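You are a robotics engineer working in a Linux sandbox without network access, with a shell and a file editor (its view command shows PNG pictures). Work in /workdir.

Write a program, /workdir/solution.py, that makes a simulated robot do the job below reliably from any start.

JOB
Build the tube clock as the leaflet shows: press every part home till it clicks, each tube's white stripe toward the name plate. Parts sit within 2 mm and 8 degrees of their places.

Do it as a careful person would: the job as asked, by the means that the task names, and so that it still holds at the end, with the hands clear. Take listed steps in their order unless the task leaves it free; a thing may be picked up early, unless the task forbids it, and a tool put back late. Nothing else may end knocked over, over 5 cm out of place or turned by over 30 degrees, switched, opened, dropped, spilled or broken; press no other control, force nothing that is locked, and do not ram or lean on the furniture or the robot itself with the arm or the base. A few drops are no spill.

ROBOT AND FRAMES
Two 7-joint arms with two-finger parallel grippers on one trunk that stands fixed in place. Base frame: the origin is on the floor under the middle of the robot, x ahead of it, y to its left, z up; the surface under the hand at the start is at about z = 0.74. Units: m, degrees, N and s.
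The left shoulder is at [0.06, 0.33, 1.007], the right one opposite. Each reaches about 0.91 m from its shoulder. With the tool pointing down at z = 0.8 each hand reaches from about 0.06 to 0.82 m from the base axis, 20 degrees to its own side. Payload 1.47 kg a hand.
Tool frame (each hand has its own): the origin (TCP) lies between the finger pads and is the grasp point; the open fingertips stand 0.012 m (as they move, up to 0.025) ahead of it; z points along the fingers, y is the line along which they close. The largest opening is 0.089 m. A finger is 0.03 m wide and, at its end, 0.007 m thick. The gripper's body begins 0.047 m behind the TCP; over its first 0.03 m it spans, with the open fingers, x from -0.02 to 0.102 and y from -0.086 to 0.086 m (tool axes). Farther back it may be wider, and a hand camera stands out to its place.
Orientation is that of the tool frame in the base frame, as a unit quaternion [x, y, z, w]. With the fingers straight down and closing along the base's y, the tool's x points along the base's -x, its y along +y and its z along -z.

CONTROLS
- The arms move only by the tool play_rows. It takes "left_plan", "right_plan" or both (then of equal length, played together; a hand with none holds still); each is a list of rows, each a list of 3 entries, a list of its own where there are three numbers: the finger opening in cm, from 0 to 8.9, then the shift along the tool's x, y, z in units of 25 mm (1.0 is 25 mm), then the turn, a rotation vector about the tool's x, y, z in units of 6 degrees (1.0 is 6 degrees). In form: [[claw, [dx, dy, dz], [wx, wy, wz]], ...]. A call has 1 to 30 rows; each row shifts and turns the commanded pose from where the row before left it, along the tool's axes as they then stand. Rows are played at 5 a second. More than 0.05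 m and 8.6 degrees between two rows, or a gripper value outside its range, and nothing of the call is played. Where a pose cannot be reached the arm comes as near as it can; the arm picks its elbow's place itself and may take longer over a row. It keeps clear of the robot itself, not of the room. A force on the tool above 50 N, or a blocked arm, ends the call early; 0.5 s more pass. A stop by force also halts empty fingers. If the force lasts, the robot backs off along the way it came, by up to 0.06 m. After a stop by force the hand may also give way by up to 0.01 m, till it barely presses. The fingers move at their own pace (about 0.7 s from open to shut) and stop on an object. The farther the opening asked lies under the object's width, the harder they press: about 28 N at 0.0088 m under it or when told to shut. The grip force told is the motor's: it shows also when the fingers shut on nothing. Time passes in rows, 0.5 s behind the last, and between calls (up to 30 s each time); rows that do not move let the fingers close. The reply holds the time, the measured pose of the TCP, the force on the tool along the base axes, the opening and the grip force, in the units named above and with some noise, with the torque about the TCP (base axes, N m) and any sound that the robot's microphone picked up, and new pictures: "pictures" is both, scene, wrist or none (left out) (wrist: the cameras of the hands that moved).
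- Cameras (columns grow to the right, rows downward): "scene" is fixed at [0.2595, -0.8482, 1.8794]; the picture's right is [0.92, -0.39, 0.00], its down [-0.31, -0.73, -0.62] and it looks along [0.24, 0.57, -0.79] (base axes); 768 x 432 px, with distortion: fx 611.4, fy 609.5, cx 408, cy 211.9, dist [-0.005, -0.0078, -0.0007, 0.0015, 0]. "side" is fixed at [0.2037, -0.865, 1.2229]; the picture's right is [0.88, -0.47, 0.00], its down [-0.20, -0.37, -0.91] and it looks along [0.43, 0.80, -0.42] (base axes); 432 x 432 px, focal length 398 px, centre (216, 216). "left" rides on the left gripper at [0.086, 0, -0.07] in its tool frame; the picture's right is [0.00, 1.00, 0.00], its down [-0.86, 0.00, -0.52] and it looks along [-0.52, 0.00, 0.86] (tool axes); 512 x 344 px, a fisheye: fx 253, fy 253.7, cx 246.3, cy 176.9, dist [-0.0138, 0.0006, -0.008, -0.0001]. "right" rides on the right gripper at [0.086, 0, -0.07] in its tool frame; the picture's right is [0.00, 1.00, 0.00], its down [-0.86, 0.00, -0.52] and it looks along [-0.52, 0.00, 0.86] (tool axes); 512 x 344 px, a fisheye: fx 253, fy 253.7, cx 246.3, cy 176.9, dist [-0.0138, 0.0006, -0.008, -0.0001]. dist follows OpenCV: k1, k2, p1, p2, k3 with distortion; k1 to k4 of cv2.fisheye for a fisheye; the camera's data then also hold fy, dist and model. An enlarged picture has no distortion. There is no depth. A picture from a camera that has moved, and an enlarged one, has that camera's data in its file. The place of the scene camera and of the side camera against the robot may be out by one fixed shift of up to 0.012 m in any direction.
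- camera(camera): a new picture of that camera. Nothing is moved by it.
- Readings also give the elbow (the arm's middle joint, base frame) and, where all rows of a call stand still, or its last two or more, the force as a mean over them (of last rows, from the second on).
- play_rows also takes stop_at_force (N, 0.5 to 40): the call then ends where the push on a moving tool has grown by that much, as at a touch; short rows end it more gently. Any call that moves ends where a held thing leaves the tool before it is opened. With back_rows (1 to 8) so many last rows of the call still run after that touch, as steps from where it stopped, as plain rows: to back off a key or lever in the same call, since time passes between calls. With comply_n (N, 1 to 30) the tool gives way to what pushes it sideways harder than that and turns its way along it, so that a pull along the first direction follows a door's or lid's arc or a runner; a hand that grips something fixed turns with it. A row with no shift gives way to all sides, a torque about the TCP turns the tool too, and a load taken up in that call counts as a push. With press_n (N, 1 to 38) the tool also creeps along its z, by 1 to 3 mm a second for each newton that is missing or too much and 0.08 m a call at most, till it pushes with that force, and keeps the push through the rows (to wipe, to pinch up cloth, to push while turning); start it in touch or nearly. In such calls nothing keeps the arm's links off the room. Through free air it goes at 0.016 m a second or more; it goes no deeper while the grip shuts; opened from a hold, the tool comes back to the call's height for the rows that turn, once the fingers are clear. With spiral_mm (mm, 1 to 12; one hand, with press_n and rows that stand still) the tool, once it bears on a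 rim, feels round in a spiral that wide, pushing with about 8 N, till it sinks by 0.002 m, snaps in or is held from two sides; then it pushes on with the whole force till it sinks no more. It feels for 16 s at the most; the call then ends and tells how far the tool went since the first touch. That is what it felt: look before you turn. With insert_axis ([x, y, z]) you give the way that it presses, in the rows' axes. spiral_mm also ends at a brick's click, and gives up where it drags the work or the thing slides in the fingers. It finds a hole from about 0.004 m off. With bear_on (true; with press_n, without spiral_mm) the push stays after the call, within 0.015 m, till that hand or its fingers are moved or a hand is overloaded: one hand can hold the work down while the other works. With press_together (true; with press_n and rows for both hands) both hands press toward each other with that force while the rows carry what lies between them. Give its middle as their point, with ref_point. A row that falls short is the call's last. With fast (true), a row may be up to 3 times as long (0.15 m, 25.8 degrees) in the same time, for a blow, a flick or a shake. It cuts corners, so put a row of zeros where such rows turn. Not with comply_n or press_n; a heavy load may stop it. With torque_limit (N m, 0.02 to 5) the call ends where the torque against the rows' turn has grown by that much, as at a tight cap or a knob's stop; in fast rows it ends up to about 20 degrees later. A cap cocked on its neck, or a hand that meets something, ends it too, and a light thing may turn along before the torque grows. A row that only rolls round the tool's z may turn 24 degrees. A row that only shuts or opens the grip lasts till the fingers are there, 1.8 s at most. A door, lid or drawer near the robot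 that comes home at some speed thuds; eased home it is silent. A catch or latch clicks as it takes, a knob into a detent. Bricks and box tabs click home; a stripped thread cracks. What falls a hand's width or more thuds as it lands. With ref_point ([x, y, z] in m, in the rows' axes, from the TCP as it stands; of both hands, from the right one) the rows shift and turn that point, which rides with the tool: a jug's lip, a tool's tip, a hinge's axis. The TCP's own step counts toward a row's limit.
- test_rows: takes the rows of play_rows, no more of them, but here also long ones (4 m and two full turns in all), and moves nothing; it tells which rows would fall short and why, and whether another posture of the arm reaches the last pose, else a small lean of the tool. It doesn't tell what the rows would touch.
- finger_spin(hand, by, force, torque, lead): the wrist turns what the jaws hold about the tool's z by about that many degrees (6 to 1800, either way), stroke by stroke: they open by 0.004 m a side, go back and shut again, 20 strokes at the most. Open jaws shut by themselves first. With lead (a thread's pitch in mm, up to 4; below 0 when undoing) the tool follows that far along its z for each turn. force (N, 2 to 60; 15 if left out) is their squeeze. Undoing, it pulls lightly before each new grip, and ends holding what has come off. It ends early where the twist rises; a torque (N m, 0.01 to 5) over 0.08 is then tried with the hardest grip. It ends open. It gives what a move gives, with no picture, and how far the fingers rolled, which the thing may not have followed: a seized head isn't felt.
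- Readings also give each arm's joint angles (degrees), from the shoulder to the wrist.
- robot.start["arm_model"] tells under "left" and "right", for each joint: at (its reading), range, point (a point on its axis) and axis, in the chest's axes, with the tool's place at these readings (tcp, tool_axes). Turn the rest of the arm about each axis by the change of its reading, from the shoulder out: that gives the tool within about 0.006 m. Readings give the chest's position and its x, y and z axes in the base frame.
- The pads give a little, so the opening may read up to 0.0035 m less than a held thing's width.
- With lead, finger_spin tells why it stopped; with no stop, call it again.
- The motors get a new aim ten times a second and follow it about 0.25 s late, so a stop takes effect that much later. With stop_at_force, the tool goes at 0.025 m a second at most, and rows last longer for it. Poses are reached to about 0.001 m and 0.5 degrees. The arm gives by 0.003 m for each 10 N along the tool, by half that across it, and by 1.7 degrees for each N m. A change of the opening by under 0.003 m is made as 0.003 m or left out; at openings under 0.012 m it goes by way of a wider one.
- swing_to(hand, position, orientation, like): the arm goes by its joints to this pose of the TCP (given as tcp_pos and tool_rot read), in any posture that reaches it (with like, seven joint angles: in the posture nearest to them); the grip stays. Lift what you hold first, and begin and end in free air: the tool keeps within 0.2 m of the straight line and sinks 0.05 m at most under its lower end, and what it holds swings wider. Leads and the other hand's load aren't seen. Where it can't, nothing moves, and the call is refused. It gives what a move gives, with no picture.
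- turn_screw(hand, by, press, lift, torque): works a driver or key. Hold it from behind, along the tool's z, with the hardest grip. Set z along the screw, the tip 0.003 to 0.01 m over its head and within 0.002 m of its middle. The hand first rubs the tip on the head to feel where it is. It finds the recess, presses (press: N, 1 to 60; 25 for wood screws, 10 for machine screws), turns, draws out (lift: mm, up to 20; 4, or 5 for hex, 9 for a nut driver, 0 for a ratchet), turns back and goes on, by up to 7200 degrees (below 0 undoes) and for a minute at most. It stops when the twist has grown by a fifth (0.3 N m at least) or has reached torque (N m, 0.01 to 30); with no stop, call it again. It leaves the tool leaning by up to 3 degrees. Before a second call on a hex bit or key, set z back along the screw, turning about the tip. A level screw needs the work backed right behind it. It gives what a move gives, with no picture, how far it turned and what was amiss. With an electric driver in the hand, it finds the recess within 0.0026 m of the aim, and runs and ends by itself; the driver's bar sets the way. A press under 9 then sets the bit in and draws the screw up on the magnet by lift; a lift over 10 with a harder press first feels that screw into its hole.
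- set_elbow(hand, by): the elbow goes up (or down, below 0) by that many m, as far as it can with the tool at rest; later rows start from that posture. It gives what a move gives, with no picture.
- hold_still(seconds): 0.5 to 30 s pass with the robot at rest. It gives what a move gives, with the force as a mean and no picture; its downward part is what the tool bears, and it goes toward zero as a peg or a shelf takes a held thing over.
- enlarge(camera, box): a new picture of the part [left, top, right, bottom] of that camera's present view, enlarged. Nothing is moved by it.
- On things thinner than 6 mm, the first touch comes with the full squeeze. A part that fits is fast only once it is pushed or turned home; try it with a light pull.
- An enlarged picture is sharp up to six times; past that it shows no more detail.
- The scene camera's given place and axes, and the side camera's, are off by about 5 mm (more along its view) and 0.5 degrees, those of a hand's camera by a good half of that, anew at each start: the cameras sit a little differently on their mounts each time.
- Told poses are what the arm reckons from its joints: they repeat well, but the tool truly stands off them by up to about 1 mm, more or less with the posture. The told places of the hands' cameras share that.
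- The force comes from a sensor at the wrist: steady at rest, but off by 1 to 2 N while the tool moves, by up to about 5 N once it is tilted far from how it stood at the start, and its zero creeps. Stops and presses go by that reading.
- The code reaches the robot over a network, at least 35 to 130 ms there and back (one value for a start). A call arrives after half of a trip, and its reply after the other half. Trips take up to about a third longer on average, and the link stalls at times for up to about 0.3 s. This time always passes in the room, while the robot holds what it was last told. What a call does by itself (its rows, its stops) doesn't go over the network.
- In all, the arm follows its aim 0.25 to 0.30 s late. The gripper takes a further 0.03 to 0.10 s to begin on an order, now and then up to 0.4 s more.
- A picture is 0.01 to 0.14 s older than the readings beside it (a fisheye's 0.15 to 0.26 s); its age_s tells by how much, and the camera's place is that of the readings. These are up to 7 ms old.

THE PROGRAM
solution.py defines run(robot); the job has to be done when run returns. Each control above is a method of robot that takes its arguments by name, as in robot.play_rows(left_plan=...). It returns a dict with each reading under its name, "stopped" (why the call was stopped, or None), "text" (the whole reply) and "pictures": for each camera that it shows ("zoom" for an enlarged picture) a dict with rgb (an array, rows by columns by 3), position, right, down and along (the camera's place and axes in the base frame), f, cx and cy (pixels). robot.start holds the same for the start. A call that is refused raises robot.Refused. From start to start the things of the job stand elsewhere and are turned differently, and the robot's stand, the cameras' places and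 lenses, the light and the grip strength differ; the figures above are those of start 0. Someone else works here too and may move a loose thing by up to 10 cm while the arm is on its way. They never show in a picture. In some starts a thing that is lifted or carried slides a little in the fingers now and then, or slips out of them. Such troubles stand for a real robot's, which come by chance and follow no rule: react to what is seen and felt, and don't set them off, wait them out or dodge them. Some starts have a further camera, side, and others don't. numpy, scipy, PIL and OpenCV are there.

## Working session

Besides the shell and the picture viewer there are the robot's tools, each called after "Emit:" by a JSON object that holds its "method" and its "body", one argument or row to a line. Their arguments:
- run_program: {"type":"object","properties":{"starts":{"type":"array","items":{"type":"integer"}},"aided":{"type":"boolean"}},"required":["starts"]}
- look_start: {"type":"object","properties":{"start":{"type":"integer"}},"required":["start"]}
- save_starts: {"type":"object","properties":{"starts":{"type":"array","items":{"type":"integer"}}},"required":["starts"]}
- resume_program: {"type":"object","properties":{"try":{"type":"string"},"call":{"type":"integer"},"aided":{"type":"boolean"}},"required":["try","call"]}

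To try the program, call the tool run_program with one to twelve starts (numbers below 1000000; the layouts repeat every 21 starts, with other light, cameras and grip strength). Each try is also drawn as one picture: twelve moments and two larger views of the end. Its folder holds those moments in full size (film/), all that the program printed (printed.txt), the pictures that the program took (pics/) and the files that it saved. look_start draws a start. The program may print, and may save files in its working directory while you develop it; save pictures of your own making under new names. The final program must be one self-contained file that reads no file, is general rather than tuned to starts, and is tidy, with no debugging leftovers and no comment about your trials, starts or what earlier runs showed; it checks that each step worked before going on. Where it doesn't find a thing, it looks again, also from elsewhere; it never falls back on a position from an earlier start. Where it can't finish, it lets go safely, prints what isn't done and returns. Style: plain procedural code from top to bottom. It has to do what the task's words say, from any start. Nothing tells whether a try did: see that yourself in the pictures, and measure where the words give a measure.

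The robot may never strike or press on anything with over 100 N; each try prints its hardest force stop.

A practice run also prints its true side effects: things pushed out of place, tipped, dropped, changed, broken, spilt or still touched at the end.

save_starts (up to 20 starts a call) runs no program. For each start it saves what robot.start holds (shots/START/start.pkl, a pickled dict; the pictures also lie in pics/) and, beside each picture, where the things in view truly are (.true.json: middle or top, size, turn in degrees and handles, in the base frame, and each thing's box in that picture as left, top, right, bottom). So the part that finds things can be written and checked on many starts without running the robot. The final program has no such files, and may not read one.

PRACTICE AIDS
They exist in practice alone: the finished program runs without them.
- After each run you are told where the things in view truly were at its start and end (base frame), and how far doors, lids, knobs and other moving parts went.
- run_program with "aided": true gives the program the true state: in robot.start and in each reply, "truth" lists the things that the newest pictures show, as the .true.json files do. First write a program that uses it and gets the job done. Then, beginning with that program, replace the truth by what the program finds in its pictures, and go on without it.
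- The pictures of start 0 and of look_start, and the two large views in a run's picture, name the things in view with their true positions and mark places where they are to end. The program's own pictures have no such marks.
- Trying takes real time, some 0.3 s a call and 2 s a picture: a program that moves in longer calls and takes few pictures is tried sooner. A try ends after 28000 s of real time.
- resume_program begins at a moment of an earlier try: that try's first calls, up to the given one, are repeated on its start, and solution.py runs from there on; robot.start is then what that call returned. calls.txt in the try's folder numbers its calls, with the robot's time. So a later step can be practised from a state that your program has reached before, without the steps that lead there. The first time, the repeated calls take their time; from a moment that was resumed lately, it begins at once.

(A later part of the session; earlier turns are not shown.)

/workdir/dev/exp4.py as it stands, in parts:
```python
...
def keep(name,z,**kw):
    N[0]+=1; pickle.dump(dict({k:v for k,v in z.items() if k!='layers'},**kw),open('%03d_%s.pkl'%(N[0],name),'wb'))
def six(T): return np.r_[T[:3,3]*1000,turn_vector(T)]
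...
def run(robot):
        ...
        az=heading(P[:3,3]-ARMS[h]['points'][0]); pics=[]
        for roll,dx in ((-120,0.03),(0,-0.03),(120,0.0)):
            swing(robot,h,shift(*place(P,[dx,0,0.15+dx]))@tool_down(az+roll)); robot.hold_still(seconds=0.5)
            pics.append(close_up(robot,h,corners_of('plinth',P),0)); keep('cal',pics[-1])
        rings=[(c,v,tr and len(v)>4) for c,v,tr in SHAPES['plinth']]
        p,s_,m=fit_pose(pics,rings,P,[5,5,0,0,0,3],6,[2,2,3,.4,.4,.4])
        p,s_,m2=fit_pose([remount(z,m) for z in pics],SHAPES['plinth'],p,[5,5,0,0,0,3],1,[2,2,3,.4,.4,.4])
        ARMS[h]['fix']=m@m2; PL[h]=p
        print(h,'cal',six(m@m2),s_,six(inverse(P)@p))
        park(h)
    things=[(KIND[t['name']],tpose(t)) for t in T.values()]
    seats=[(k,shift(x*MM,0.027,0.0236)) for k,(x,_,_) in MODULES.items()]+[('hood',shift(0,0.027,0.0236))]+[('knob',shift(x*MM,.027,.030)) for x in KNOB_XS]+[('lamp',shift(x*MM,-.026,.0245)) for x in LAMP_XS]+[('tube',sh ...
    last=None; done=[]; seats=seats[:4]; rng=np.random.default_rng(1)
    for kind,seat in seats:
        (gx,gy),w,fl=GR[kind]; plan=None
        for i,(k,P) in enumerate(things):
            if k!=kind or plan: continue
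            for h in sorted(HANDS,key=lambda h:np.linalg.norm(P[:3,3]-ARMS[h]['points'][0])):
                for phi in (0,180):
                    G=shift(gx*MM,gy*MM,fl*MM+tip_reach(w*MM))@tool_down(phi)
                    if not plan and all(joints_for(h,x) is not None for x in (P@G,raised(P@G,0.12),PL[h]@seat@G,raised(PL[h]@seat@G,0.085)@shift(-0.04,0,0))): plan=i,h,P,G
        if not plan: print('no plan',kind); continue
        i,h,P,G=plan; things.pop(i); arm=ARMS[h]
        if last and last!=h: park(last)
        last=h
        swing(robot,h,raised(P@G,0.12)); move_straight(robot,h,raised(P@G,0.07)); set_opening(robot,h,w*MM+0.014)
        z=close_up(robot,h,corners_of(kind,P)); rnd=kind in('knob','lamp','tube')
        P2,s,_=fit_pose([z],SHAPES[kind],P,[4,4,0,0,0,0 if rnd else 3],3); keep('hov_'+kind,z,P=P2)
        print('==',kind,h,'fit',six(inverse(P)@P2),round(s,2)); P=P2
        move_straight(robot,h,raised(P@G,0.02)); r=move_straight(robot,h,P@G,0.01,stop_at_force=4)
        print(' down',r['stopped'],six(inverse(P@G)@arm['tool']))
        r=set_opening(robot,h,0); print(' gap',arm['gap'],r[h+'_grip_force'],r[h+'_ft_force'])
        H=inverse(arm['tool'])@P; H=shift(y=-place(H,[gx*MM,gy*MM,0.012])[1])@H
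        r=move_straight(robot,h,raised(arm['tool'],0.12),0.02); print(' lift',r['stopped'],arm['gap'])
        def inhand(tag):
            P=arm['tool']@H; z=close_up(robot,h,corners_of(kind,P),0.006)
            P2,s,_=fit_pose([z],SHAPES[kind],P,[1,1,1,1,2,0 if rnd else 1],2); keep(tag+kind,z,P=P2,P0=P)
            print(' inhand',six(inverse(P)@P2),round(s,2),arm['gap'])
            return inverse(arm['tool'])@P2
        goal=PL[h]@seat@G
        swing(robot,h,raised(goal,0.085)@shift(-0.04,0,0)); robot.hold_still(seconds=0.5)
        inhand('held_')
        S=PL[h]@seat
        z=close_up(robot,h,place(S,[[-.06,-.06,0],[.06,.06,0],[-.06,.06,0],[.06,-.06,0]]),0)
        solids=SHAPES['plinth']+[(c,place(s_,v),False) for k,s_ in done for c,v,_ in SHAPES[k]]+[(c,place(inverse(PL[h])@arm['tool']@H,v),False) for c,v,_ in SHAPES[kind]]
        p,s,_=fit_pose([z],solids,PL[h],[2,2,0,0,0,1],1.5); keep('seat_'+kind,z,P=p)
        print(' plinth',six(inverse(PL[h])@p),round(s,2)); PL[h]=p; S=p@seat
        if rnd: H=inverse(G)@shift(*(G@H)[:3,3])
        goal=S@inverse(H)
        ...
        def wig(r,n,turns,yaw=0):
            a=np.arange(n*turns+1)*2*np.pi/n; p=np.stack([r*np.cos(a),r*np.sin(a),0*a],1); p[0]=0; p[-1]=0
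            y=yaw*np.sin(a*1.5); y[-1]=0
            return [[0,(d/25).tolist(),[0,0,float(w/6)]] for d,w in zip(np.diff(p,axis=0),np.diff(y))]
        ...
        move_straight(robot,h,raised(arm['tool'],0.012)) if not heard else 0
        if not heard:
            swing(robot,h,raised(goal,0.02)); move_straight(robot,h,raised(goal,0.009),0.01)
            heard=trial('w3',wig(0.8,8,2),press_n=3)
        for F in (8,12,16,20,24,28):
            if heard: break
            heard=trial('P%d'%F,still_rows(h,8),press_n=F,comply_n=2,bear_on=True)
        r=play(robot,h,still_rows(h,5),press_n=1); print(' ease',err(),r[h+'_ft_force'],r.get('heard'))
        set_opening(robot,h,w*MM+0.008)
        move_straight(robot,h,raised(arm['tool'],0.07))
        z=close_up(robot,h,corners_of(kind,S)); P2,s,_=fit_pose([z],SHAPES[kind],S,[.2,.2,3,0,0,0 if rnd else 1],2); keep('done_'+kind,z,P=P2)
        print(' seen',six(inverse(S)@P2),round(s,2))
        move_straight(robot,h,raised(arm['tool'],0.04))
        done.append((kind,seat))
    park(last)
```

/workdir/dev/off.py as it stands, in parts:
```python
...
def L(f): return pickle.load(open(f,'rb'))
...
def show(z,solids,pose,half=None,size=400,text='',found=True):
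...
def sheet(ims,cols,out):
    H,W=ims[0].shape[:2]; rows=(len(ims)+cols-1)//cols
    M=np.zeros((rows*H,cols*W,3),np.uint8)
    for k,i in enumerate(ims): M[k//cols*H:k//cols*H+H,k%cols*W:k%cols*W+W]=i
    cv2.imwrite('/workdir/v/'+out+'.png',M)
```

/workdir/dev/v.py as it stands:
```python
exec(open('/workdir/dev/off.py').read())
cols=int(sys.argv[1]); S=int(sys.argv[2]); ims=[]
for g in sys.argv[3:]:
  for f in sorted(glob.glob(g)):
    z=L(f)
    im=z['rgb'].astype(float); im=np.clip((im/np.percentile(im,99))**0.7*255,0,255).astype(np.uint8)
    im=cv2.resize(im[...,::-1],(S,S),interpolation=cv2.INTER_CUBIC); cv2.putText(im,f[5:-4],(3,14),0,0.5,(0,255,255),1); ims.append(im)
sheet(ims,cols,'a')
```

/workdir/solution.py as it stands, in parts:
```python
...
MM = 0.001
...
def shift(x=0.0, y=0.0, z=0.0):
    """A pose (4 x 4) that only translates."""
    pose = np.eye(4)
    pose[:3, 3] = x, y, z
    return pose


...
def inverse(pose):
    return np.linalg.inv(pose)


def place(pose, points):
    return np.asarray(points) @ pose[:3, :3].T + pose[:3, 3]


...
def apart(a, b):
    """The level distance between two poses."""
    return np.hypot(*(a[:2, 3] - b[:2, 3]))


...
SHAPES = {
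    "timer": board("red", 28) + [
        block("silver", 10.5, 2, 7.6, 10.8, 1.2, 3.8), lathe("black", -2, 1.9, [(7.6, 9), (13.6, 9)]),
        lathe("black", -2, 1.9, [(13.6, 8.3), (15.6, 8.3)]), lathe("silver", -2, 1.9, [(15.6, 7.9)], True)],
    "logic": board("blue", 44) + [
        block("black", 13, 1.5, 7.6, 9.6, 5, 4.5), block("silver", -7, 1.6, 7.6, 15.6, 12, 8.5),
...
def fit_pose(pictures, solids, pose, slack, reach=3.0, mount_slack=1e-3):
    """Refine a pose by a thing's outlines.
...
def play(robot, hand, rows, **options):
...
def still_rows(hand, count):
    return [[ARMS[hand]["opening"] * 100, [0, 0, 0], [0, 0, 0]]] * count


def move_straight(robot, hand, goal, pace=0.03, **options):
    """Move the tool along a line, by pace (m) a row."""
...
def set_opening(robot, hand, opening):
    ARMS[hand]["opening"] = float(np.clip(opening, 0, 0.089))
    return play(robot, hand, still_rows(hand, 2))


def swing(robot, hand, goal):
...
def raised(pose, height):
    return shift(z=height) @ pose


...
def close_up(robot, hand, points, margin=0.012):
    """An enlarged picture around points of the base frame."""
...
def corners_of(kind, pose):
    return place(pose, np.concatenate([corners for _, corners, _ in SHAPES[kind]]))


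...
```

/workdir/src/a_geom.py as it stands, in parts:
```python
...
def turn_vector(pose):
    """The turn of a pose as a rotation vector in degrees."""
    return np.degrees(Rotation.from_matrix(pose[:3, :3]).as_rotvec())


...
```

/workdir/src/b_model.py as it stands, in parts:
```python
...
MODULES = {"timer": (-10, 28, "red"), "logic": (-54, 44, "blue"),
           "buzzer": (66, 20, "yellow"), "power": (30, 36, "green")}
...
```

View /workdir/v/a.png

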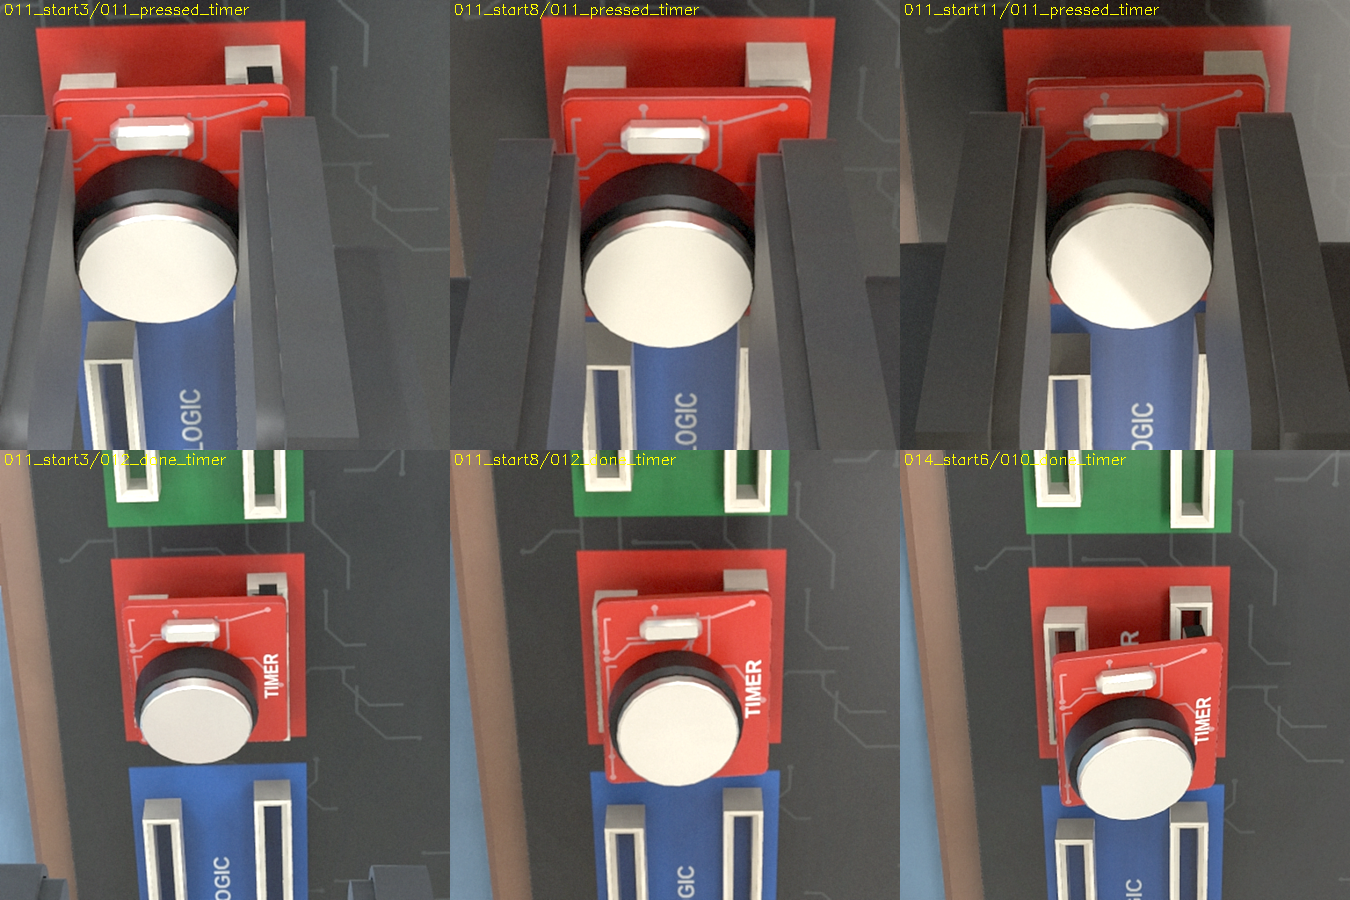

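```bash
cd /workdir; python3 - <<'E'
s=open('dev/exp4.py').read()
s=s.replace("seats=seats[:4]; ","seats=seats[:10]; ")
s=s.replace("        print(h,'cal',six(m@m2),s_,six(inverse(P)@p))\n","")
a=s.index("        print('==',kind,h,'fit'"); b=s.index("        goal=PL[h]@seat@G")
s=s[:a]+'''        P=P2; log='%s %s %.1f'%(kind,h[0],s)
        move_straight(robot,h,raised(P@G,0.02)); r=move_straight(robot,h,P@G,0.01,stop_at_force=4)
        r=set_opening(robot,h,0); log+=' grip %.0f'%r[h+'_grip_force']
        H=inverse(arm['tool'])@P; H=shift(y=-place(H,[gx*MM,gy*MM,0.012])[1])@H
        r=move_straight(robot,h,raised(arm['tool'],0.12),0.02)
        if abs(arm['gap']-w*MM)>0.003:
            print(log,'LOST',arm['gap']); continue
'''+s[b:]
a=s.index("        swing(robot,h,raised(goal,0.085)@shift(-0.04,0,0)); robot"); b=s.index("        set_opening(robot,h,w*MM+0.008)")
s=s[:a]+'''        def wig(r,yaw):
            a=np.arange(13)*2*np.pi/8; rad=r*np.r_[0,0.6,[1]*9,0.6,0]; p=np.stack([rad*np.cos(a),rad*np.sin(a),0*a],1)
            y=yaw*np.sin(np.arange(13)*np.pi/3)
            return [[0,(d/25).tolist(),[0,0,float(w/6)]] for d,w in zip(np.diff(p,axis=0),np.diff(y))]
        if rnd: H=inverse(G)@shift(*(G@H)[:3,3])
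        heard=None
        for attempt in range(4):
            swing(robot,h,raised(goal,0.085)@shift(-0.04,0,0)); robot.hold_still(seconds=0.5)
            S=PL[h]@seat
            z=close_up(robot,h,corners_of(kind,arm['tool']@H),0.006); keep('held_'+kind,z,P=arm['tool']@H)
            z=close_up(robot,h,place(S,[[-.06,-.06,0],[.06,.06,0],[-.06,.06,0],[.06,-.06,0]]),0)
            solids=SHAPES['plinth']+[(c,place(s_,v),False) for k,s_ in done for c,v,_ in SHAPES[k]]+[(c,place(inverse(PL[h])@arm['tool']@H,v),False) for c,v,_ in SHAPES[kind]]
            p,s,_=fit_pose([z],solids,PL[h],[2,2,0,0,0,1],2.5); keep('seat_'+kind,z,P=p)
            log+=' | pl %.1f %.1f'%(apart(p,PL[h])*1000,s); PL[h]=p; S=p@seat
            goal=S@inverse(H)
            err=lambda: six(inverse(S)@arm['tool']@H)
            up=0.015 if kind=='knob' else 0.010
            move_straight(robot,h,raised(goal,0.04)); move_straight(robot,h,raised(goal,up),0.01)
            for F in (8,14,20,26):
                r=play(robot,h,still_rows(h,6),press_n=F,comply_n=2,bear_on=True); heard=r.get('heard'); log+=' %d:%.1f'%(F,err()[2])
                if heard or r['stopped']: break
                if err()[2]>2.5:
                    r=play(robot,h,wig(0.5+0.06*F,0 if rnd else 0.6),press_n=F,bear_on=True); heard=r.get('heard'); log+='/%.1f'%err()[2]
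                    if heard or r['stopped']: break
            log+=' %s xy %s'%(heard or r['stopped'],np.round(err()[:2],1))
            r=play(robot,h,still_rows(h,8),press_n=2,comply_n=1); log+=' ease %.1f F%.0f'%(err()[2],np.linalg.norm(r[h+'_ft_force']))
            z=close_up(robot,h,corners_of(kind,arm['tool']@H),0.006); keep('pressed_'+kind,z,P=arm['tool']@H,S=S,heard=heard)
            if heard or err()[2]<2.5: break
            move_straight(robot,h,raised(arm['tool'],0.04),0.01)
        print(log)
'''+s[b:]
s=s.replace("        print(' seen',six(inverse(S)@P2),round(s,2))\n","")
open('dev/exp5.py','w').write(s)
E
cat src/{a_geom,b_model,c_vision,e_motion}.py dev/exp5.py > solution.py; python3 -m py_compile solution.py
```

```text
(no output)
```

Emit:
{"method": "run_program", "body": {
  "starts": [3,6,8,11],
  "aided": true
}}

```text
start 3: the program ran to its end; ended at 382 s after 257 calls; force stops 0; side effects: none; picture: runs/015_start3/film.png
truly, at the start (base frame, m): clock plinth middle [0.464, 0.061, 0.76], turned -125.0 degrees; logic module middle [0.623, 0.422, 0.748], turned 106.0 degrees; timer module middle [0.474, 0.383, 0.748], turned 118.0 degrees; power module middle [0.443, 0.269, 0.75], turned -169.0 degrees; buzzer module middle [0.488, 0.329, 0.749], turned -84.0 degrees; smoked hood middle [0.505, -0.244, 0.753], turned 151.0 degrees; brass knob middle [0.801, 0.314, 0.748], turned -5.0 degrees; brass knob middle [0.663, -0.11, 0.748], turned 58.0 degrees; dot lamp middle [0.722, -0.016, 0.762], turned 143.0 degrees; dot lamp middle [0.6, -0.338, 0.762], turned -160.0 degrees; glow tube middle [0.673, 0.145, 0.771], turned -161.0 degrees; glow tube middle [0.735, 0.295, 0.771], turned -27.0 degrees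; glow tube middle [0.59, 0.287, 0.771], turned -48.0 degrees; glow tube middle [0.65, 0.03, 0.771], turned 125.0 degrees; glow tube middle [0.656, -0.025, 0.771], turned 108.0 degrees; glow tube middle [0.77, -0.253, 0.771], turned 24.0 degrees
truly, at the end (base frame, m): clock plinth middle [0.462, 0.061, 0.76], turned -125.0 degrees; logic module middle [0.515, 0.09, 0.772], turned -126.0 degrees; timer module middle [0.489, 0.054, 0.772], turned -126.0 degrees; power module middle [0.466, 0.022, 0.773], turned -125.0 degrees; buzzer module middle [0.445, -0.007, 0.773], turned -127.0 degrees; smoked hood middle [0.483, 0.046, 0.777], turned -125.0 degrees; brass knob middle [0.801, 0.314, 0.748], turned -5.0 degrees; brass knob middle [0.546, 0.134, 0.777], turned -126.0 degrees; dot lamp middle [0.722, -0.016, 0.762], turned 143.0 degrees; dot lamp middle [0.465, 0.112, 0.786], turned -124.0 degrees; glow tube middle [0.499, 0.159, 0.795], turned -125.0 degrees; glow tube middle [0.735, 0.295, 0.771], turned -27.0 degrees; glow tube middle [0.59, 0.287, 0.771], turned -48.0 degrees; glow tube middle [0.65, 0.03, 0.771], turned 125.0 degrees; glow tube middle [0.656, -0.025, 0.771], turned 108.0 degrees; glow tube middle [0.77, -0.253, 0.771], turned 24.0 degrees
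timer l 1.0 grip 28 | pl 0.2 1.0 8:5.9/4.9 14:3.5/-0.3 snap xy [-0.7  1. ] ease -0.2 F3
logic l 0.9 grip 28 | pl 0.2 1.0 8:5.5/4.8 14:3.2/-0.6 snap xy [-1.6  1.2] ease -0.3 F3
buzzer l 0.9 grip 28 | pl 0.2 1.0 8:6.2/6.1 14:6.0/6.0 20:6.0/5.8 26:5.8/4.3 None xy [-1.7  0.9] ease 4.9 F4 | pl 0.8 1.0 8:5.9/5.9 14:5.8/5.8 20:5.8/5.7 26:5.7/5.6 None xy [0.2 1.6] ease 5.7 F3 | pl 0.4 1.0 8:5.8/5.7 14:5.7/5.7 20:5.6/5.5 26:5.4/-0.8 snap xy [-1.6  1.2] ease -0.8 F3
power l 0.8 grip 28 | pl 0.6 1.0 8:5.5/5.1 14:3.0/-0.2 snap xy [-0.6  1.5] ease -0.0 F3
hood r 0.8 grip 28 | pl 1.6 1.0 8:1.1 14:1.0 20:0.8 26:0.1 snap xy [-0.7 -1.1] ease -0.1 F3
knob r 0.8 grip 28 | pl 1.0 1.0 8:3.8/0.8 14:0.6 20:-2.0 snap xy [ 0.6 -1. ] ease -2.0 F3
no plan knob
lamp r 1.0 grip 28 | pl 0.3 1.0 8:4.5/0.9 14:0.8 20:-0.4 snap xy [ 0.3 -1.1] ease -0.4 F3
no plan lamp
tube l 1.0 grip 28 | pl 0.8 1.0 8:1.0 14:0.9 20:0.0 snap xy [0.3 1.5] ease 0.0 F1

start 6: the program ran to its end; ended at 707 s after 464 calls; force stops 0; side effects: none; picture: runs/015_start6/film.png
truly, at the start (base frame, m): clock plinth middle [0.547, 0.084, 0.76], turned -81.0 degrees; logic module middle [0.714, 0.057, 0.748], turned 57.0 degrees; timer module middle [0.41, 0.168, 0.748], turned -139.0 degrees; power module middle [0.632, 0.551, 0.75], turned 4.0 degrees; buzzer module middle [0.519, 0.315, 0.749], turned -142.0 degrees; smoked hood middle [0.517, -0.201, 0.753], turned -152.0 degrees; brass knob middle [0.708, -0.005, 0.748], turned 97.0 degrees; brass knob middle [0.807, -0.226, 0.748], turned -85.0 degrees; dot lamp middle [0.41, 0.285, 0.762], turned -70.0 degrees; dot lamp middle [0.679, 0.137, 0.762], turned -170.0 degrees; glow tube middle [0.805, 0.329, 0.771], turned -59.0 degrees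; glow tube middle [0.629, 0.481, 0.771], turned 1.0 degrees; glow tube middle [0.756, 0.225, 0.771], turned 104.0 degrees; glow tube middle [0.485, -0.095, 0.771], turned -92.0 degrees; glow tube middle [0.763, -0.199, 0.771], turned 44.0 degrees; glow tube middle [0.682, -0.075, 0.771], turned 76.0 degrees
truly, at the end (base frame, m): clock plinth middle [0.543, 0.085, 0.76], turned -80.0 degrees; logic module middle [0.558, 0.143, 0.776], turned -79.0 degrees; timer module middle [0.621, 0.071, 0.752], turned -161.0 degrees; power module middle [0.574, 0.059, 0.777], turned -80.0 degrees; buzzer module middle [0.645, 0.017, 0.749], turned -79.0 degrees; smoked hood middle [0.568, 0.09, 0.778], turned -80.0 degrees; brass knob middle [0.708, -0.005, 0.748], turned 97.0 degrees; brass knob middle [0.807, -0.226, 0.748], turned -85.0 degrees; dot lamp middle [0.508, 0.122, 0.786], turned -79.0 degrees; dot lamp middle [0.524, 0.038, 0.786], turned -79.0 degrees; glow tube middle [0.805, 0.329, 0.771], turned -59.0 degrees; glow tube middle [0.498, 0.179, 0.795], turned -80.0 degrees; glow tube middle [0.756, 0.225, 0.771], turned 104.0 degrees; glow tube middle [0.485, -0.095, 0.771], turned -92.0 degrees; glow tube middle [0.763, -0.199, 0.771], turned 44.0 degrees; glow tube middle [0.682, -0.075, 0.771], turned 76.0 degrees
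timer l 1.0 grip 28 | pl 0.4 1.0 8:6.2/5.9 14:5.9/5.4 20:5.2/5.1 26:5.0/4.8 None xy [-0.2 -0.1] ease 5.4 F4 | pl 0.4 1.0 8:5.4/5.4 14:5.3/5.0 20:4.9/4.7 26:4.7/4.6 None xy [-0.7  0.1] ease 5.4 F3 | pl 0.2 1.0 8:5.3/5.3 14:5.2/5.2 20:5.0/4.7 26:4.6/4.5 None xy [-0.4 -0. ] ease 5.5 F4 | pl 0.1 1.0 8:5.0/5.0 14:4.9/4.9 20:4.8/4.8 26:4.7/4.6 None xy [-0.5  0. ] ease 5.5 F4
logic l 1.0 grip 28 | pl 0.1 1.0 8:6.4/6.5 14:6.4/6.3 20:6.0/4.5 26:3.7/3.3 None xy [0.5 0.1] ease 4.7 F4 | pl 0.6 1.0 8:4.2/4.2 14:4.1/3.9 20:3.7/3.6 26:3.4/3.4 None xy [-0.3  0.2] ease 3.7 F4 | pl 0.5 1.0 8:4.1/4.0 14:3.8/3.8 20:3.7/3.2 26:3.0/2.9 None xy [-0.5  0.1] ease 4.7 F5 | pl 1.3 1.0 8:3.6/3.7 14:3.5/3.4 20:3.3/3.4 26:3.3/3.2 None xy [-0.5  0.3] ease 3.6 F4
buzzer l 1.0 grip 28 | pl 0.4 1.0 8:6.4/6.3 14:6.2/6.1 20:6.1/5.8 26:5.7/4.6 None xy [0.9 1.1] ease 4.7 F4 | pl 0.4 1.0 8:5.1/5.1 14:5.1/5.0 20:5.0/5.0 26:4.9/4.8 None xy [1.1 1.5] ease 4.7 F3 | pl 0.3 1.0 8:4.8/4.9 14:4.9/4.8 20:4.7/4.7 26:4.6/4.6 None xy [0.2 1.8] ease 4.3 F4 | pl 0.2 1.0 8:4.7/4.6 14:4.6/4.6 20:4.6/4.5 26:4.5/4.4 None xy [0.1 1. ] ease 4.7 F3
power l 0.7 grip 28 | pl 0.1 1.0 8:6.1/6.1 14:6.1/6.0 20:6.0/5.5 26:4.4/4.0 None xy [0.6 0.1] ease 4.5 F4 | pl 0.2 1.0 8:4.4/4.3 14:4.3/4.4 20:4.2/4.1 26:3.9/3.9 None xy [-0.4  0.3] ease 4.5 F4 | pl 0.3 1.0 8:4.3/4.3 14:4.2/4.2 20:4.0/4.1 26:4.0/3.8 None xy [-0.4  0.2] ease 4.4 F4 | pl 0.5 1.0 8:4.2/4.2 14:4.1/4.3 20:4.1/4.1 26:4.1/3.9 None xy [-0.1  0.2] ease 4.6 F4
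hood r 0.9 grip 28 | pl 2.5 0.5 8:6.5/6.2 14:6.2/6.2 20:3.3/3.2 26:3.2/3.0 None xy [0.8 0.4] ease 3.0 F3 | pl 0.9 1.0 8:6.2/6.0 14:6.0/6.0 20:5.9/5.6 26:5.3/0.2 None xy [2.2 0.4] ease 0.0 F3
no plan knob
no plan knob
lamp l 1.0 grip 28 | pl 0.2 1.0 8:5.5/0.4 14:0.3 20:-0.5 snap xy [-0.9  0. ] ease -0.5 F3
lamp l 1.0 grip 28 | pl 0.3 1.0 8:5.5/0.8 14:0.6 20:-0.7 snap xy [-1.7  0.3] ease -0.7 F3
tube l 1.0 grip 28 | pl 0.1 1.0 8:1.5 14:1.1 20:0.2 snap xy [-0.7 -0.1] ease 0.2 F1

start 8: the program ran to its end; ended at 330 s after 228 calls; force stops 0; side effects: none; picture: runs/015_start8/film.png
truly, at the start (base frame, m): clock plinth middle [0.624, 0.019, 0.76], turned -90.0 degrees; logic module middle [0.742, 0.296, 0.748], turned 32.0 degrees; timer module middle [0.661, 0.523, 0.748], turned -53.0 degrees; power module middle [0.443, 0.027, 0.75], turned 141.0 degrees; buzzer module middle [0.525, 0.372, 0.749], turned -140.0 degrees; smoked hood middle [0.534, -0.379, 0.753], turned -146.0 degrees; brass knob middle [0.537, 0.217, 0.748], turned 169.0 degrees; brass knob middle [0.722, 0.137, 0.748], turned -81.0 degrees; dot lamp middle [0.702, 0.179, 0.762], turned 28.0 degrees; dot lamp middle [0.427, -0.226, 0.762], turned -144.0 degrees; glow tube middle [0.747, -0.072, 0.771], turned 115.0 degrees; glow tube middle [0.595, 0.213, 0.771], turned -150.0 degrees; glow tube middle [0.744, 0.418, 0.771], turned -78.0 degrees; glow tube middle [0.844, -0.254, 0.771], turned 124.0 degrees; glow tube middle [0.503, -0.102, 0.771], turned 101.0 degrees; glow tube middle [0.621, -0.17, 0.771], turned 3.0 degrees
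truly, at the end (base frame, m): clock plinth middle [0.624, 0.019, 0.76], turned -90.0 degrees; logic module middle [0.833, 0.329, 0.748], turned 35.0 degrees; timer module middle [0.65, 0.03, 0.772], turned -89.0 degrees; power module middle [0.651, -0.011, 0.773], turned -89.0 degrees; buzzer module middle [0.651, -0.047, 0.772], turned -89.0 degrees; smoked hood middle [0.65, 0.019, 0.777], turned -90.0 degrees; brass knob middle [0.65, 0.127, 0.777], turned -89.0 degrees; brass knob middle [0.722, 0.137, 0.748], turned -81.0 degrees; dot lamp middle [0.597, 0.062, 0.786], turned -90.0 degrees; dot lamp middle [0.598, -0.024, 0.786], turned -89.0 degrees; glow tube middle [0.747, -0.072, 0.771], turned 115.0 degrees; glow tube middle [0.597, 0.12, 0.795], turned -90.0 degrees; glow tube middle [0.744, 0.418, 0.771], turned -78.0 degrees; glow tube middle [0.844, -0.254, 0.771], turned 124.0 degrees; glow tube middle [0.503, -0.102, 0.771], turned 101.0 degrees; glow tube middle [0.621, -0.17, 0.771], turned 3.0 degrees
timer l 1.0 grip 27 | pl 0.2 1.0 8:5.7/5.3 14:4.9/-0.5 snap xy [0.  0.2] ease -0.5 F4
logic l 1.0 grip 23 LOST 0.0
buzzer l 0.9 grip 28 | pl 0.4 1.0 8:5.3/5.1 14:4.6/-0.8 snap xy [-0.5  0.5] ease -0.7 F3
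power l 0.8 grip 28 | pl 0.5 1.0 8:5.4/4.4 14:2.6/-0.4 snap xy [2.  0.8] ease -0.2 F4
hood r 0.6 grip 28 | pl 0.5 1.0 8:6.7/1.7 14:1.4 20:1.4 26:0.3 snap xy [-0.8 -1.3] ease 0.3 F4
knob l 0.5 grip 28 | pl 1.1 1.0 8:1.0 14:0.4 20:-2.4 snap xy [ 1.3 -0. ] ease -2.7 F3
no plan knob
lamp l 0.9 grip 28 | pl 0.9 1.0 8:0.8 14:0.7 20:-0.4 snap xy [0.2 0.2] ease -0.4 F3
lamp r 1.0 grip 28 | pl 0.9 1.0 8:6.1/0.8 14:0.7 20:-0.3 snap xy [-1.7 -0.6] ease -0.3 F3
tube l 0.9 grip 28 | pl 0.2 1.0 8:1.1 14:0.9 20:-0.0 snap xy [-0.  -0.1] ease -0.0 F3

start 11: the program ran to its end; ended at 309 s after 218 calls; force stops 0; side effects: none; picture: runs/015_start11/film.png
truly, at the start (base frame, m): clock plinth middle [0.529, -0.078, 0.76], turned 54.0 degrees; logic module middle [0.445, 0.406, 0.748], turned -79.0 degrees; timer module middle [0.524, 0.187, 0.748], turned 138.0 degrees; power module middle [0.573, 0.332, 0.75], turned -44.0 degrees; buzzer module middle [0.747, 0.182, 0.749], turned -27.0 degrees; smoked hood middle [0.447, -0.372, 0.753], turned 12.0 degrees; brass knob middle [0.584, 0.132, 0.748], turned -121.0 degrees; brass knob middle [0.742, -0.017, 0.748], turned 11.0 degrees; dot lamp middle [0.756, 0.062, 0.762], turned 106.0 degrees; dot lamp middle [0.612, -0.313, 0.762], turned 76.0 degrees; glow tube middle [0.423, 0.222, 0.771], turned -131.0 degrees; glow tube middle [0.722, 0.275, 0.771], turned 177.0 degrees; glow tube middle [0.469, 0.145, 0.771], turned 103.0 degrees; glow tube middle [0.713, -0.153, 0.771], turned -14.0 degrees; glow tube middle [0.548, -0.269, 0.771], turned 57.0 degrees; glow tube middle [0.732, -0.221, 0.771], turned 167.0 degrees
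truly, at the end (base frame, m): clock plinth middle [0.528, -0.077, 0.76], turned 54.0 degrees; logic module middle [0.475, -0.106, 0.772], turned 54.0 degrees; timer module middle [0.501, -0.07, 0.772], turned 54.0 degrees; power module middle [0.525, -0.038, 0.773], turned 54.0 degrees; buzzer module middle [0.546, -0.009, 0.772], turned 54.0 degrees; smoked hood middle [0.507, -0.062, 0.777], turned 54.0 degrees; brass knob middle [0.443, -0.149, 0.777], turned 54.0 degrees; brass knob middle [0.742, -0.017, 0.748], turned 11.0 degrees; dot lamp middle [0.756, 0.062, 0.762], turned 106.0 degrees; dot lamp middle [0.524, -0.128, 0.786], turned 55.0 degrees; glow tube middle [0.49, -0.175, 0.795], turned 54.0 degrees; glow tube middle [0.722, 0.275, 0.771], turned 177.0 degrees; glow tube middle [0.469, 0.145, 0.771], turned 103.0 degrees; glow tube middle [0.713, -0.153, 0.771], turned -14.0 degrees; glow tube middle [0.548, -0.269, 0.771], turned 57.0 degrees; glow tube middle [0.732, -0.221, 0.771], turned 167.0 degrees
timer l 1.0 grip 28 | pl 0.2 1.0 8:6.0/5.1 14:4.6/-0.7 snap xy [-1.5  0.8] ease -0.7 F2
logic l 0.8 grip 28 | pl 0.1 1.0 8:5.3/4.9 14:3.0/-0.1 snap xy [-0.6  0.6] ease 0.2 F3
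buzzer l 0.9 grip 28 | pl 0.5 1.0 8:5.1/3.9 14:2.7/-0.4 snap xy [-0.1  0.7] ease -0.3 F3
power l 0.8 grip 28 | pl 0.2 1.0 8:5.3/5.0 14:3.3/-0.2 snap xy [0.  0.8] ease -0.1 F3
hood r 0.7 grip 28 | pl 0.2 1.0 8:1.1 14:1.1 20:0.8 26:-0.2 snap xy [-0.5 -1.4] ease -0.2 F3
knob l 0.8 grip 28 | pl 0.2 1.0 8:4.0/0.5 14:0.3 20:-1.6 snap xy [-1.1  0.4] ease -1.8 F3
no plan knob
lamp r 1.0 grip 28 | pl 0.7 1.0 8:0.4 14:-0.8 snap xy [-0.2 -1.4] ease -0.8 F3
no plan lamp
tube l 0.9 grip 28 | pl 0.2 1.0 8:3.7/-0.2 snap xy [-0.6  1. ] ease -0.2 F3
```

```bash
cd /workdir; ls runs/015_start6 | grep pressed | head -20 | tr '\n' ' '; python3 dev/v.py 4 400 'runs/015_start6/010_pressed*' 'runs/015_start6/024_pressed*' 'runs/015_start6/038_pressed*' 'runs/015_start6/052_pressed*' 'runs/015_start6/019_pressed*' 'runs/015_start6/033_pressed*' 'runs/015_start6/047_pressed*' 'runs/015_start6/061_pressed*'
```

```text
010_pressed_timer.pkl 013_pressed_timer.pkl 016_pressed_timer.pkl 019_pressed_timer.pkl 024_pressed_logic.pkl 027_pressed_logic.pkl 030_pressed_logic.pkl 033_pressed_logic.pkl 038_pressed_buzzer.pkl 041_pressed_buzzer.pkl 044_pressed_buzzer.pkl 047_pressed_buzzer.pkl 052_pressed_power.pkl 055_pressed_power.pkl 058_pressed_power.pkl 061_pressed_power.pkl 066_pressed_hood.pkl 069_pressed_hood.pkl 074_pressed_lamp.pkl 079_pressed_lamp.pkl 
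```

View /workdir/v/a.png

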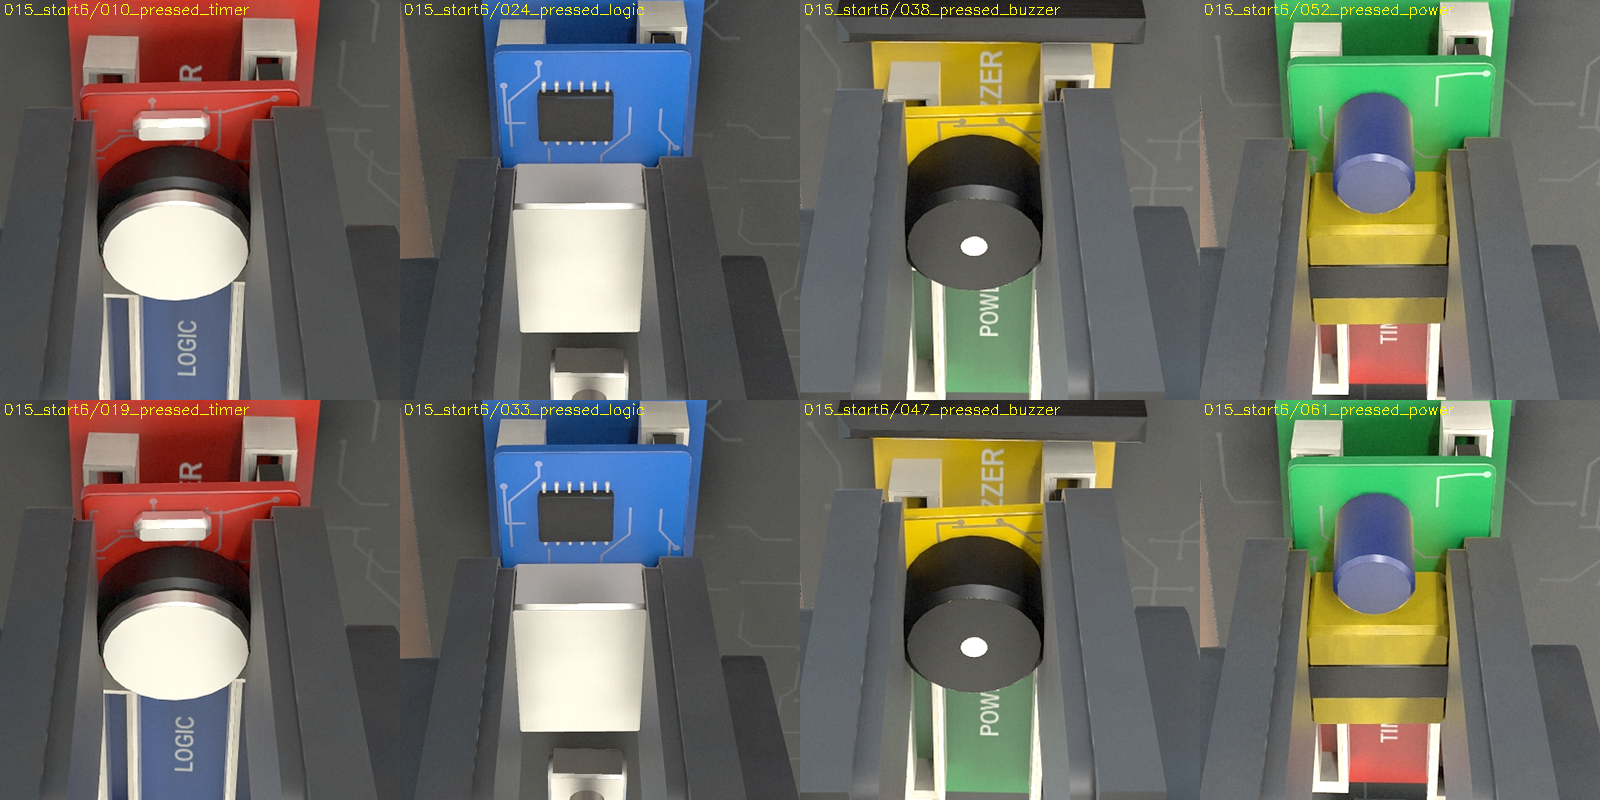

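```bash
cd /workdir; cat > dev/t6.py <<'E'
exec(open('/workdir/dev/off.py').read())
def six(T): return np.r_[T[:3,3]*1000,turn_vector(T)]
def ld(f):
    z=L(f); z['layers']=cv2.split(cv2.GaussianBlur(z['rgb'].astype(np.float32),(0,0),0.8)); return z
z=L('runs/015_start6/010_pressed_timer.pkl'); print({k:z[k] for k in ('position','right','down','along','f','cx','cy')})
for s in (3,6,8,11):
  for kind in MODULES:
    g=lambda t:sorted(glob.glob(f'runs/015_start{s}/*_{t}_{kind}.pkl'))
    if not g('held'): continue
    hv,h,se,p=[ld(g(t)[0]) for t in ('hov','held','seat','pressed')]
    a,s1,_=fit_pose([hv],SHAPES[kind],hv['P'],[3,3,3,0,0,1],1)
    b,s2,_=fit_pose([h],SHAPES[kind],h['P'],[3,3,0,0,0,1],1.5)
    c,s3,_=fit_pose([se],SHAPES['plinth'],se['P'],[3,3,3,0,0,1],1)
    sol=SHAPES['plinth']+[(c_,place(inverse(se['P'])@p['P'],v),False) for c_,v,_ in SHAPES[kind]]
    d,s4,_=fit_pose([p],sol,se['P'],[3,3,0,0,0,0],2)
    print(s,kind,'hovz',six(inverse(hv['P'])@a)[[0,2]],'held',six(inverse(h['P'])@b)[[0,1,5]],round(s2,1),'seatz',six(inverse(se['P'])@c)[[0,2]],'pl@press',six(inverse(se['P'])@d)[:2],round(s4,1),'dir',round((inverse(se['P'])@p['pose'])[0,3]-(inverse(se['P'])@p['P'])[0,3],2),p['heard'])
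E
python3 dev/t6.py
```

```text
{'position': array([0.58, 0.01, 0.87]), 'right': array([-0.99, -0.16, -0.04]), 'down': array([-0.16,  0.84,  0.53]), 'along': array([-0.05,  0.52, -0.85]), 'f': 1426.2, 'cx': 221.3, 'cy': -6.2}
3 timer hovz [0.45 0.97] held [ 0.01 -0.99  0.08] 1.0 seatz [-0.05 -0.2 ] pl@press [-0.25 -0.21] 0.8 dir 0.09 snap
3 logic hovz [0.2  0.43] held [-0.09 -0.77 -0.06] 0.8 seatz [-0.02 -0.07] pl@press [0. 0.] 0.0 dir 0.08 snap
3 buzzer hovz [0.2  0.37] held [-0.36  1.11 -0.07] 0.4 seatz [0.   0.02] pl@press [ 0.56 -1.33] 0.8 dir 0.09 None
3 power hovz [0.47 1.14] held [ 0.1  -0.33 -0.09] 0.4 seatz [-0.06 -0.36] pl@press [0.26 0.17] 0.6 dir 0.08 snap
6 timer hovz [0.59 1.21] held [-0.56 -0.62 -0.04] 0.9 seatz [0.02 0.1 ] pl@press [-0.14 -0.45] 0.8 dir 0.09 None
6 logic hovz [-0.24 -0.35] held [ 0.95 -0.21  0.15] 0.7 seatz [-0.   -0.02] pl@press [-0.01 -0.89] 0.7 dir 0.08 None
6 buzzer hovz [0.27 0.52] held [-0.61 -0.33  0.01] 0.8 seatz [-0.   -0.02] pl@press [-0.   -0.13] 0.9 dir 0.09 None
6 power hovz [0.12 0.33] held [ 0.41 -0.44  0.21] 0.7 seatz [0.02 0.05] pl@press [-0.11 -0.25] 1.0 dir 0.08 None
8 timer hovz [0.53 1.19] held [-1.25 -0.54  0.03] 0.7 seatz [-0.04 -0.21] pl@press [-0.05 -0.41] 0.7 dir 0.08 snap
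8 buzzer hovz [0.5 0.9] held [-0.45  0.16 -0.  ] 0.3 seatz [0.06 0.24] pl@press [-0.28 -0.17] 0.8 dir 0.08 snap
8 power hovz [-0.62  1.26] held [ 0.31 -0.16  0.07] 0.5 seatz [-0.  0.] pl@press [-0.  0.] 0.0 dir -0.09 snap
11 timer hovz [0.51 1.07] held [ 0.64 -0.49  0.09] 1.0 seatz [-0.06 -0.26] pl@press [-0.05  0.01] 0.9 dir 0.08 snap
11 logic hovz [0.11 0.73] held [ 0.51 -1.08 -0.16] 0.7 seatz [-0.02 -0.09] pl@press [ 0. -0.] 0.0 dir 0.08 snap
11 buzzer hovz [0.16 0.31] held [-0.69 -0.92  0.04] 0.8 seatz [-0.09 -0.33] pl@press [ 0.49 -0.05] 0.9 dir 0.09 snap
11 power hovz [0.41 1.12] held [ 0.6  -0.77 -0.06] 0.7 seatz [-0.07 -0.34] pl@press [0.04 0.21] 0.5 dir 0.08 snap
```

```bash
cd /workdir; cat > dev/t7.py <<'E'
exec(open('/workdir/dev/off.py').read())
def ld(f):
    z=L(f); z['layers']=cv2.split(cv2.GaussianBlur(z['rgb'].astype(np.float32),(0,0),0.8)); return z
ims=[]
for s,kind in ((6,'timer'),(6,'power'),(3,'buzzer')):
    g=lambda t:sorted(glob.glob(f'runs/015_start{s}/*_{t}_{kind}.pkl'))
    hv,h,se,p=[ld(g(t)[0]) for t in ('hov','held','seat','pressed')]
    ims+=[show(hv,SHAPES[kind],hv['P'],size=500),show(h,SHAPES[kind],h['P'],size=500)]
    x=MODULES[kind][0]*MM
    sol=[(c,place(inverse(p['P'])@se['P'],v),t) for c,v,t in SHAPES['plinth'] if c=='white' and abs(v[:,0].mean()-x)<0.001 and v[0,1]>0]+SHAPES[kind]
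    ims.append(show(p,sol,p['P'],size=500))
sheet(ims,3,'a')
E
python3 dev/t7.py
```

```text
(no output)
```

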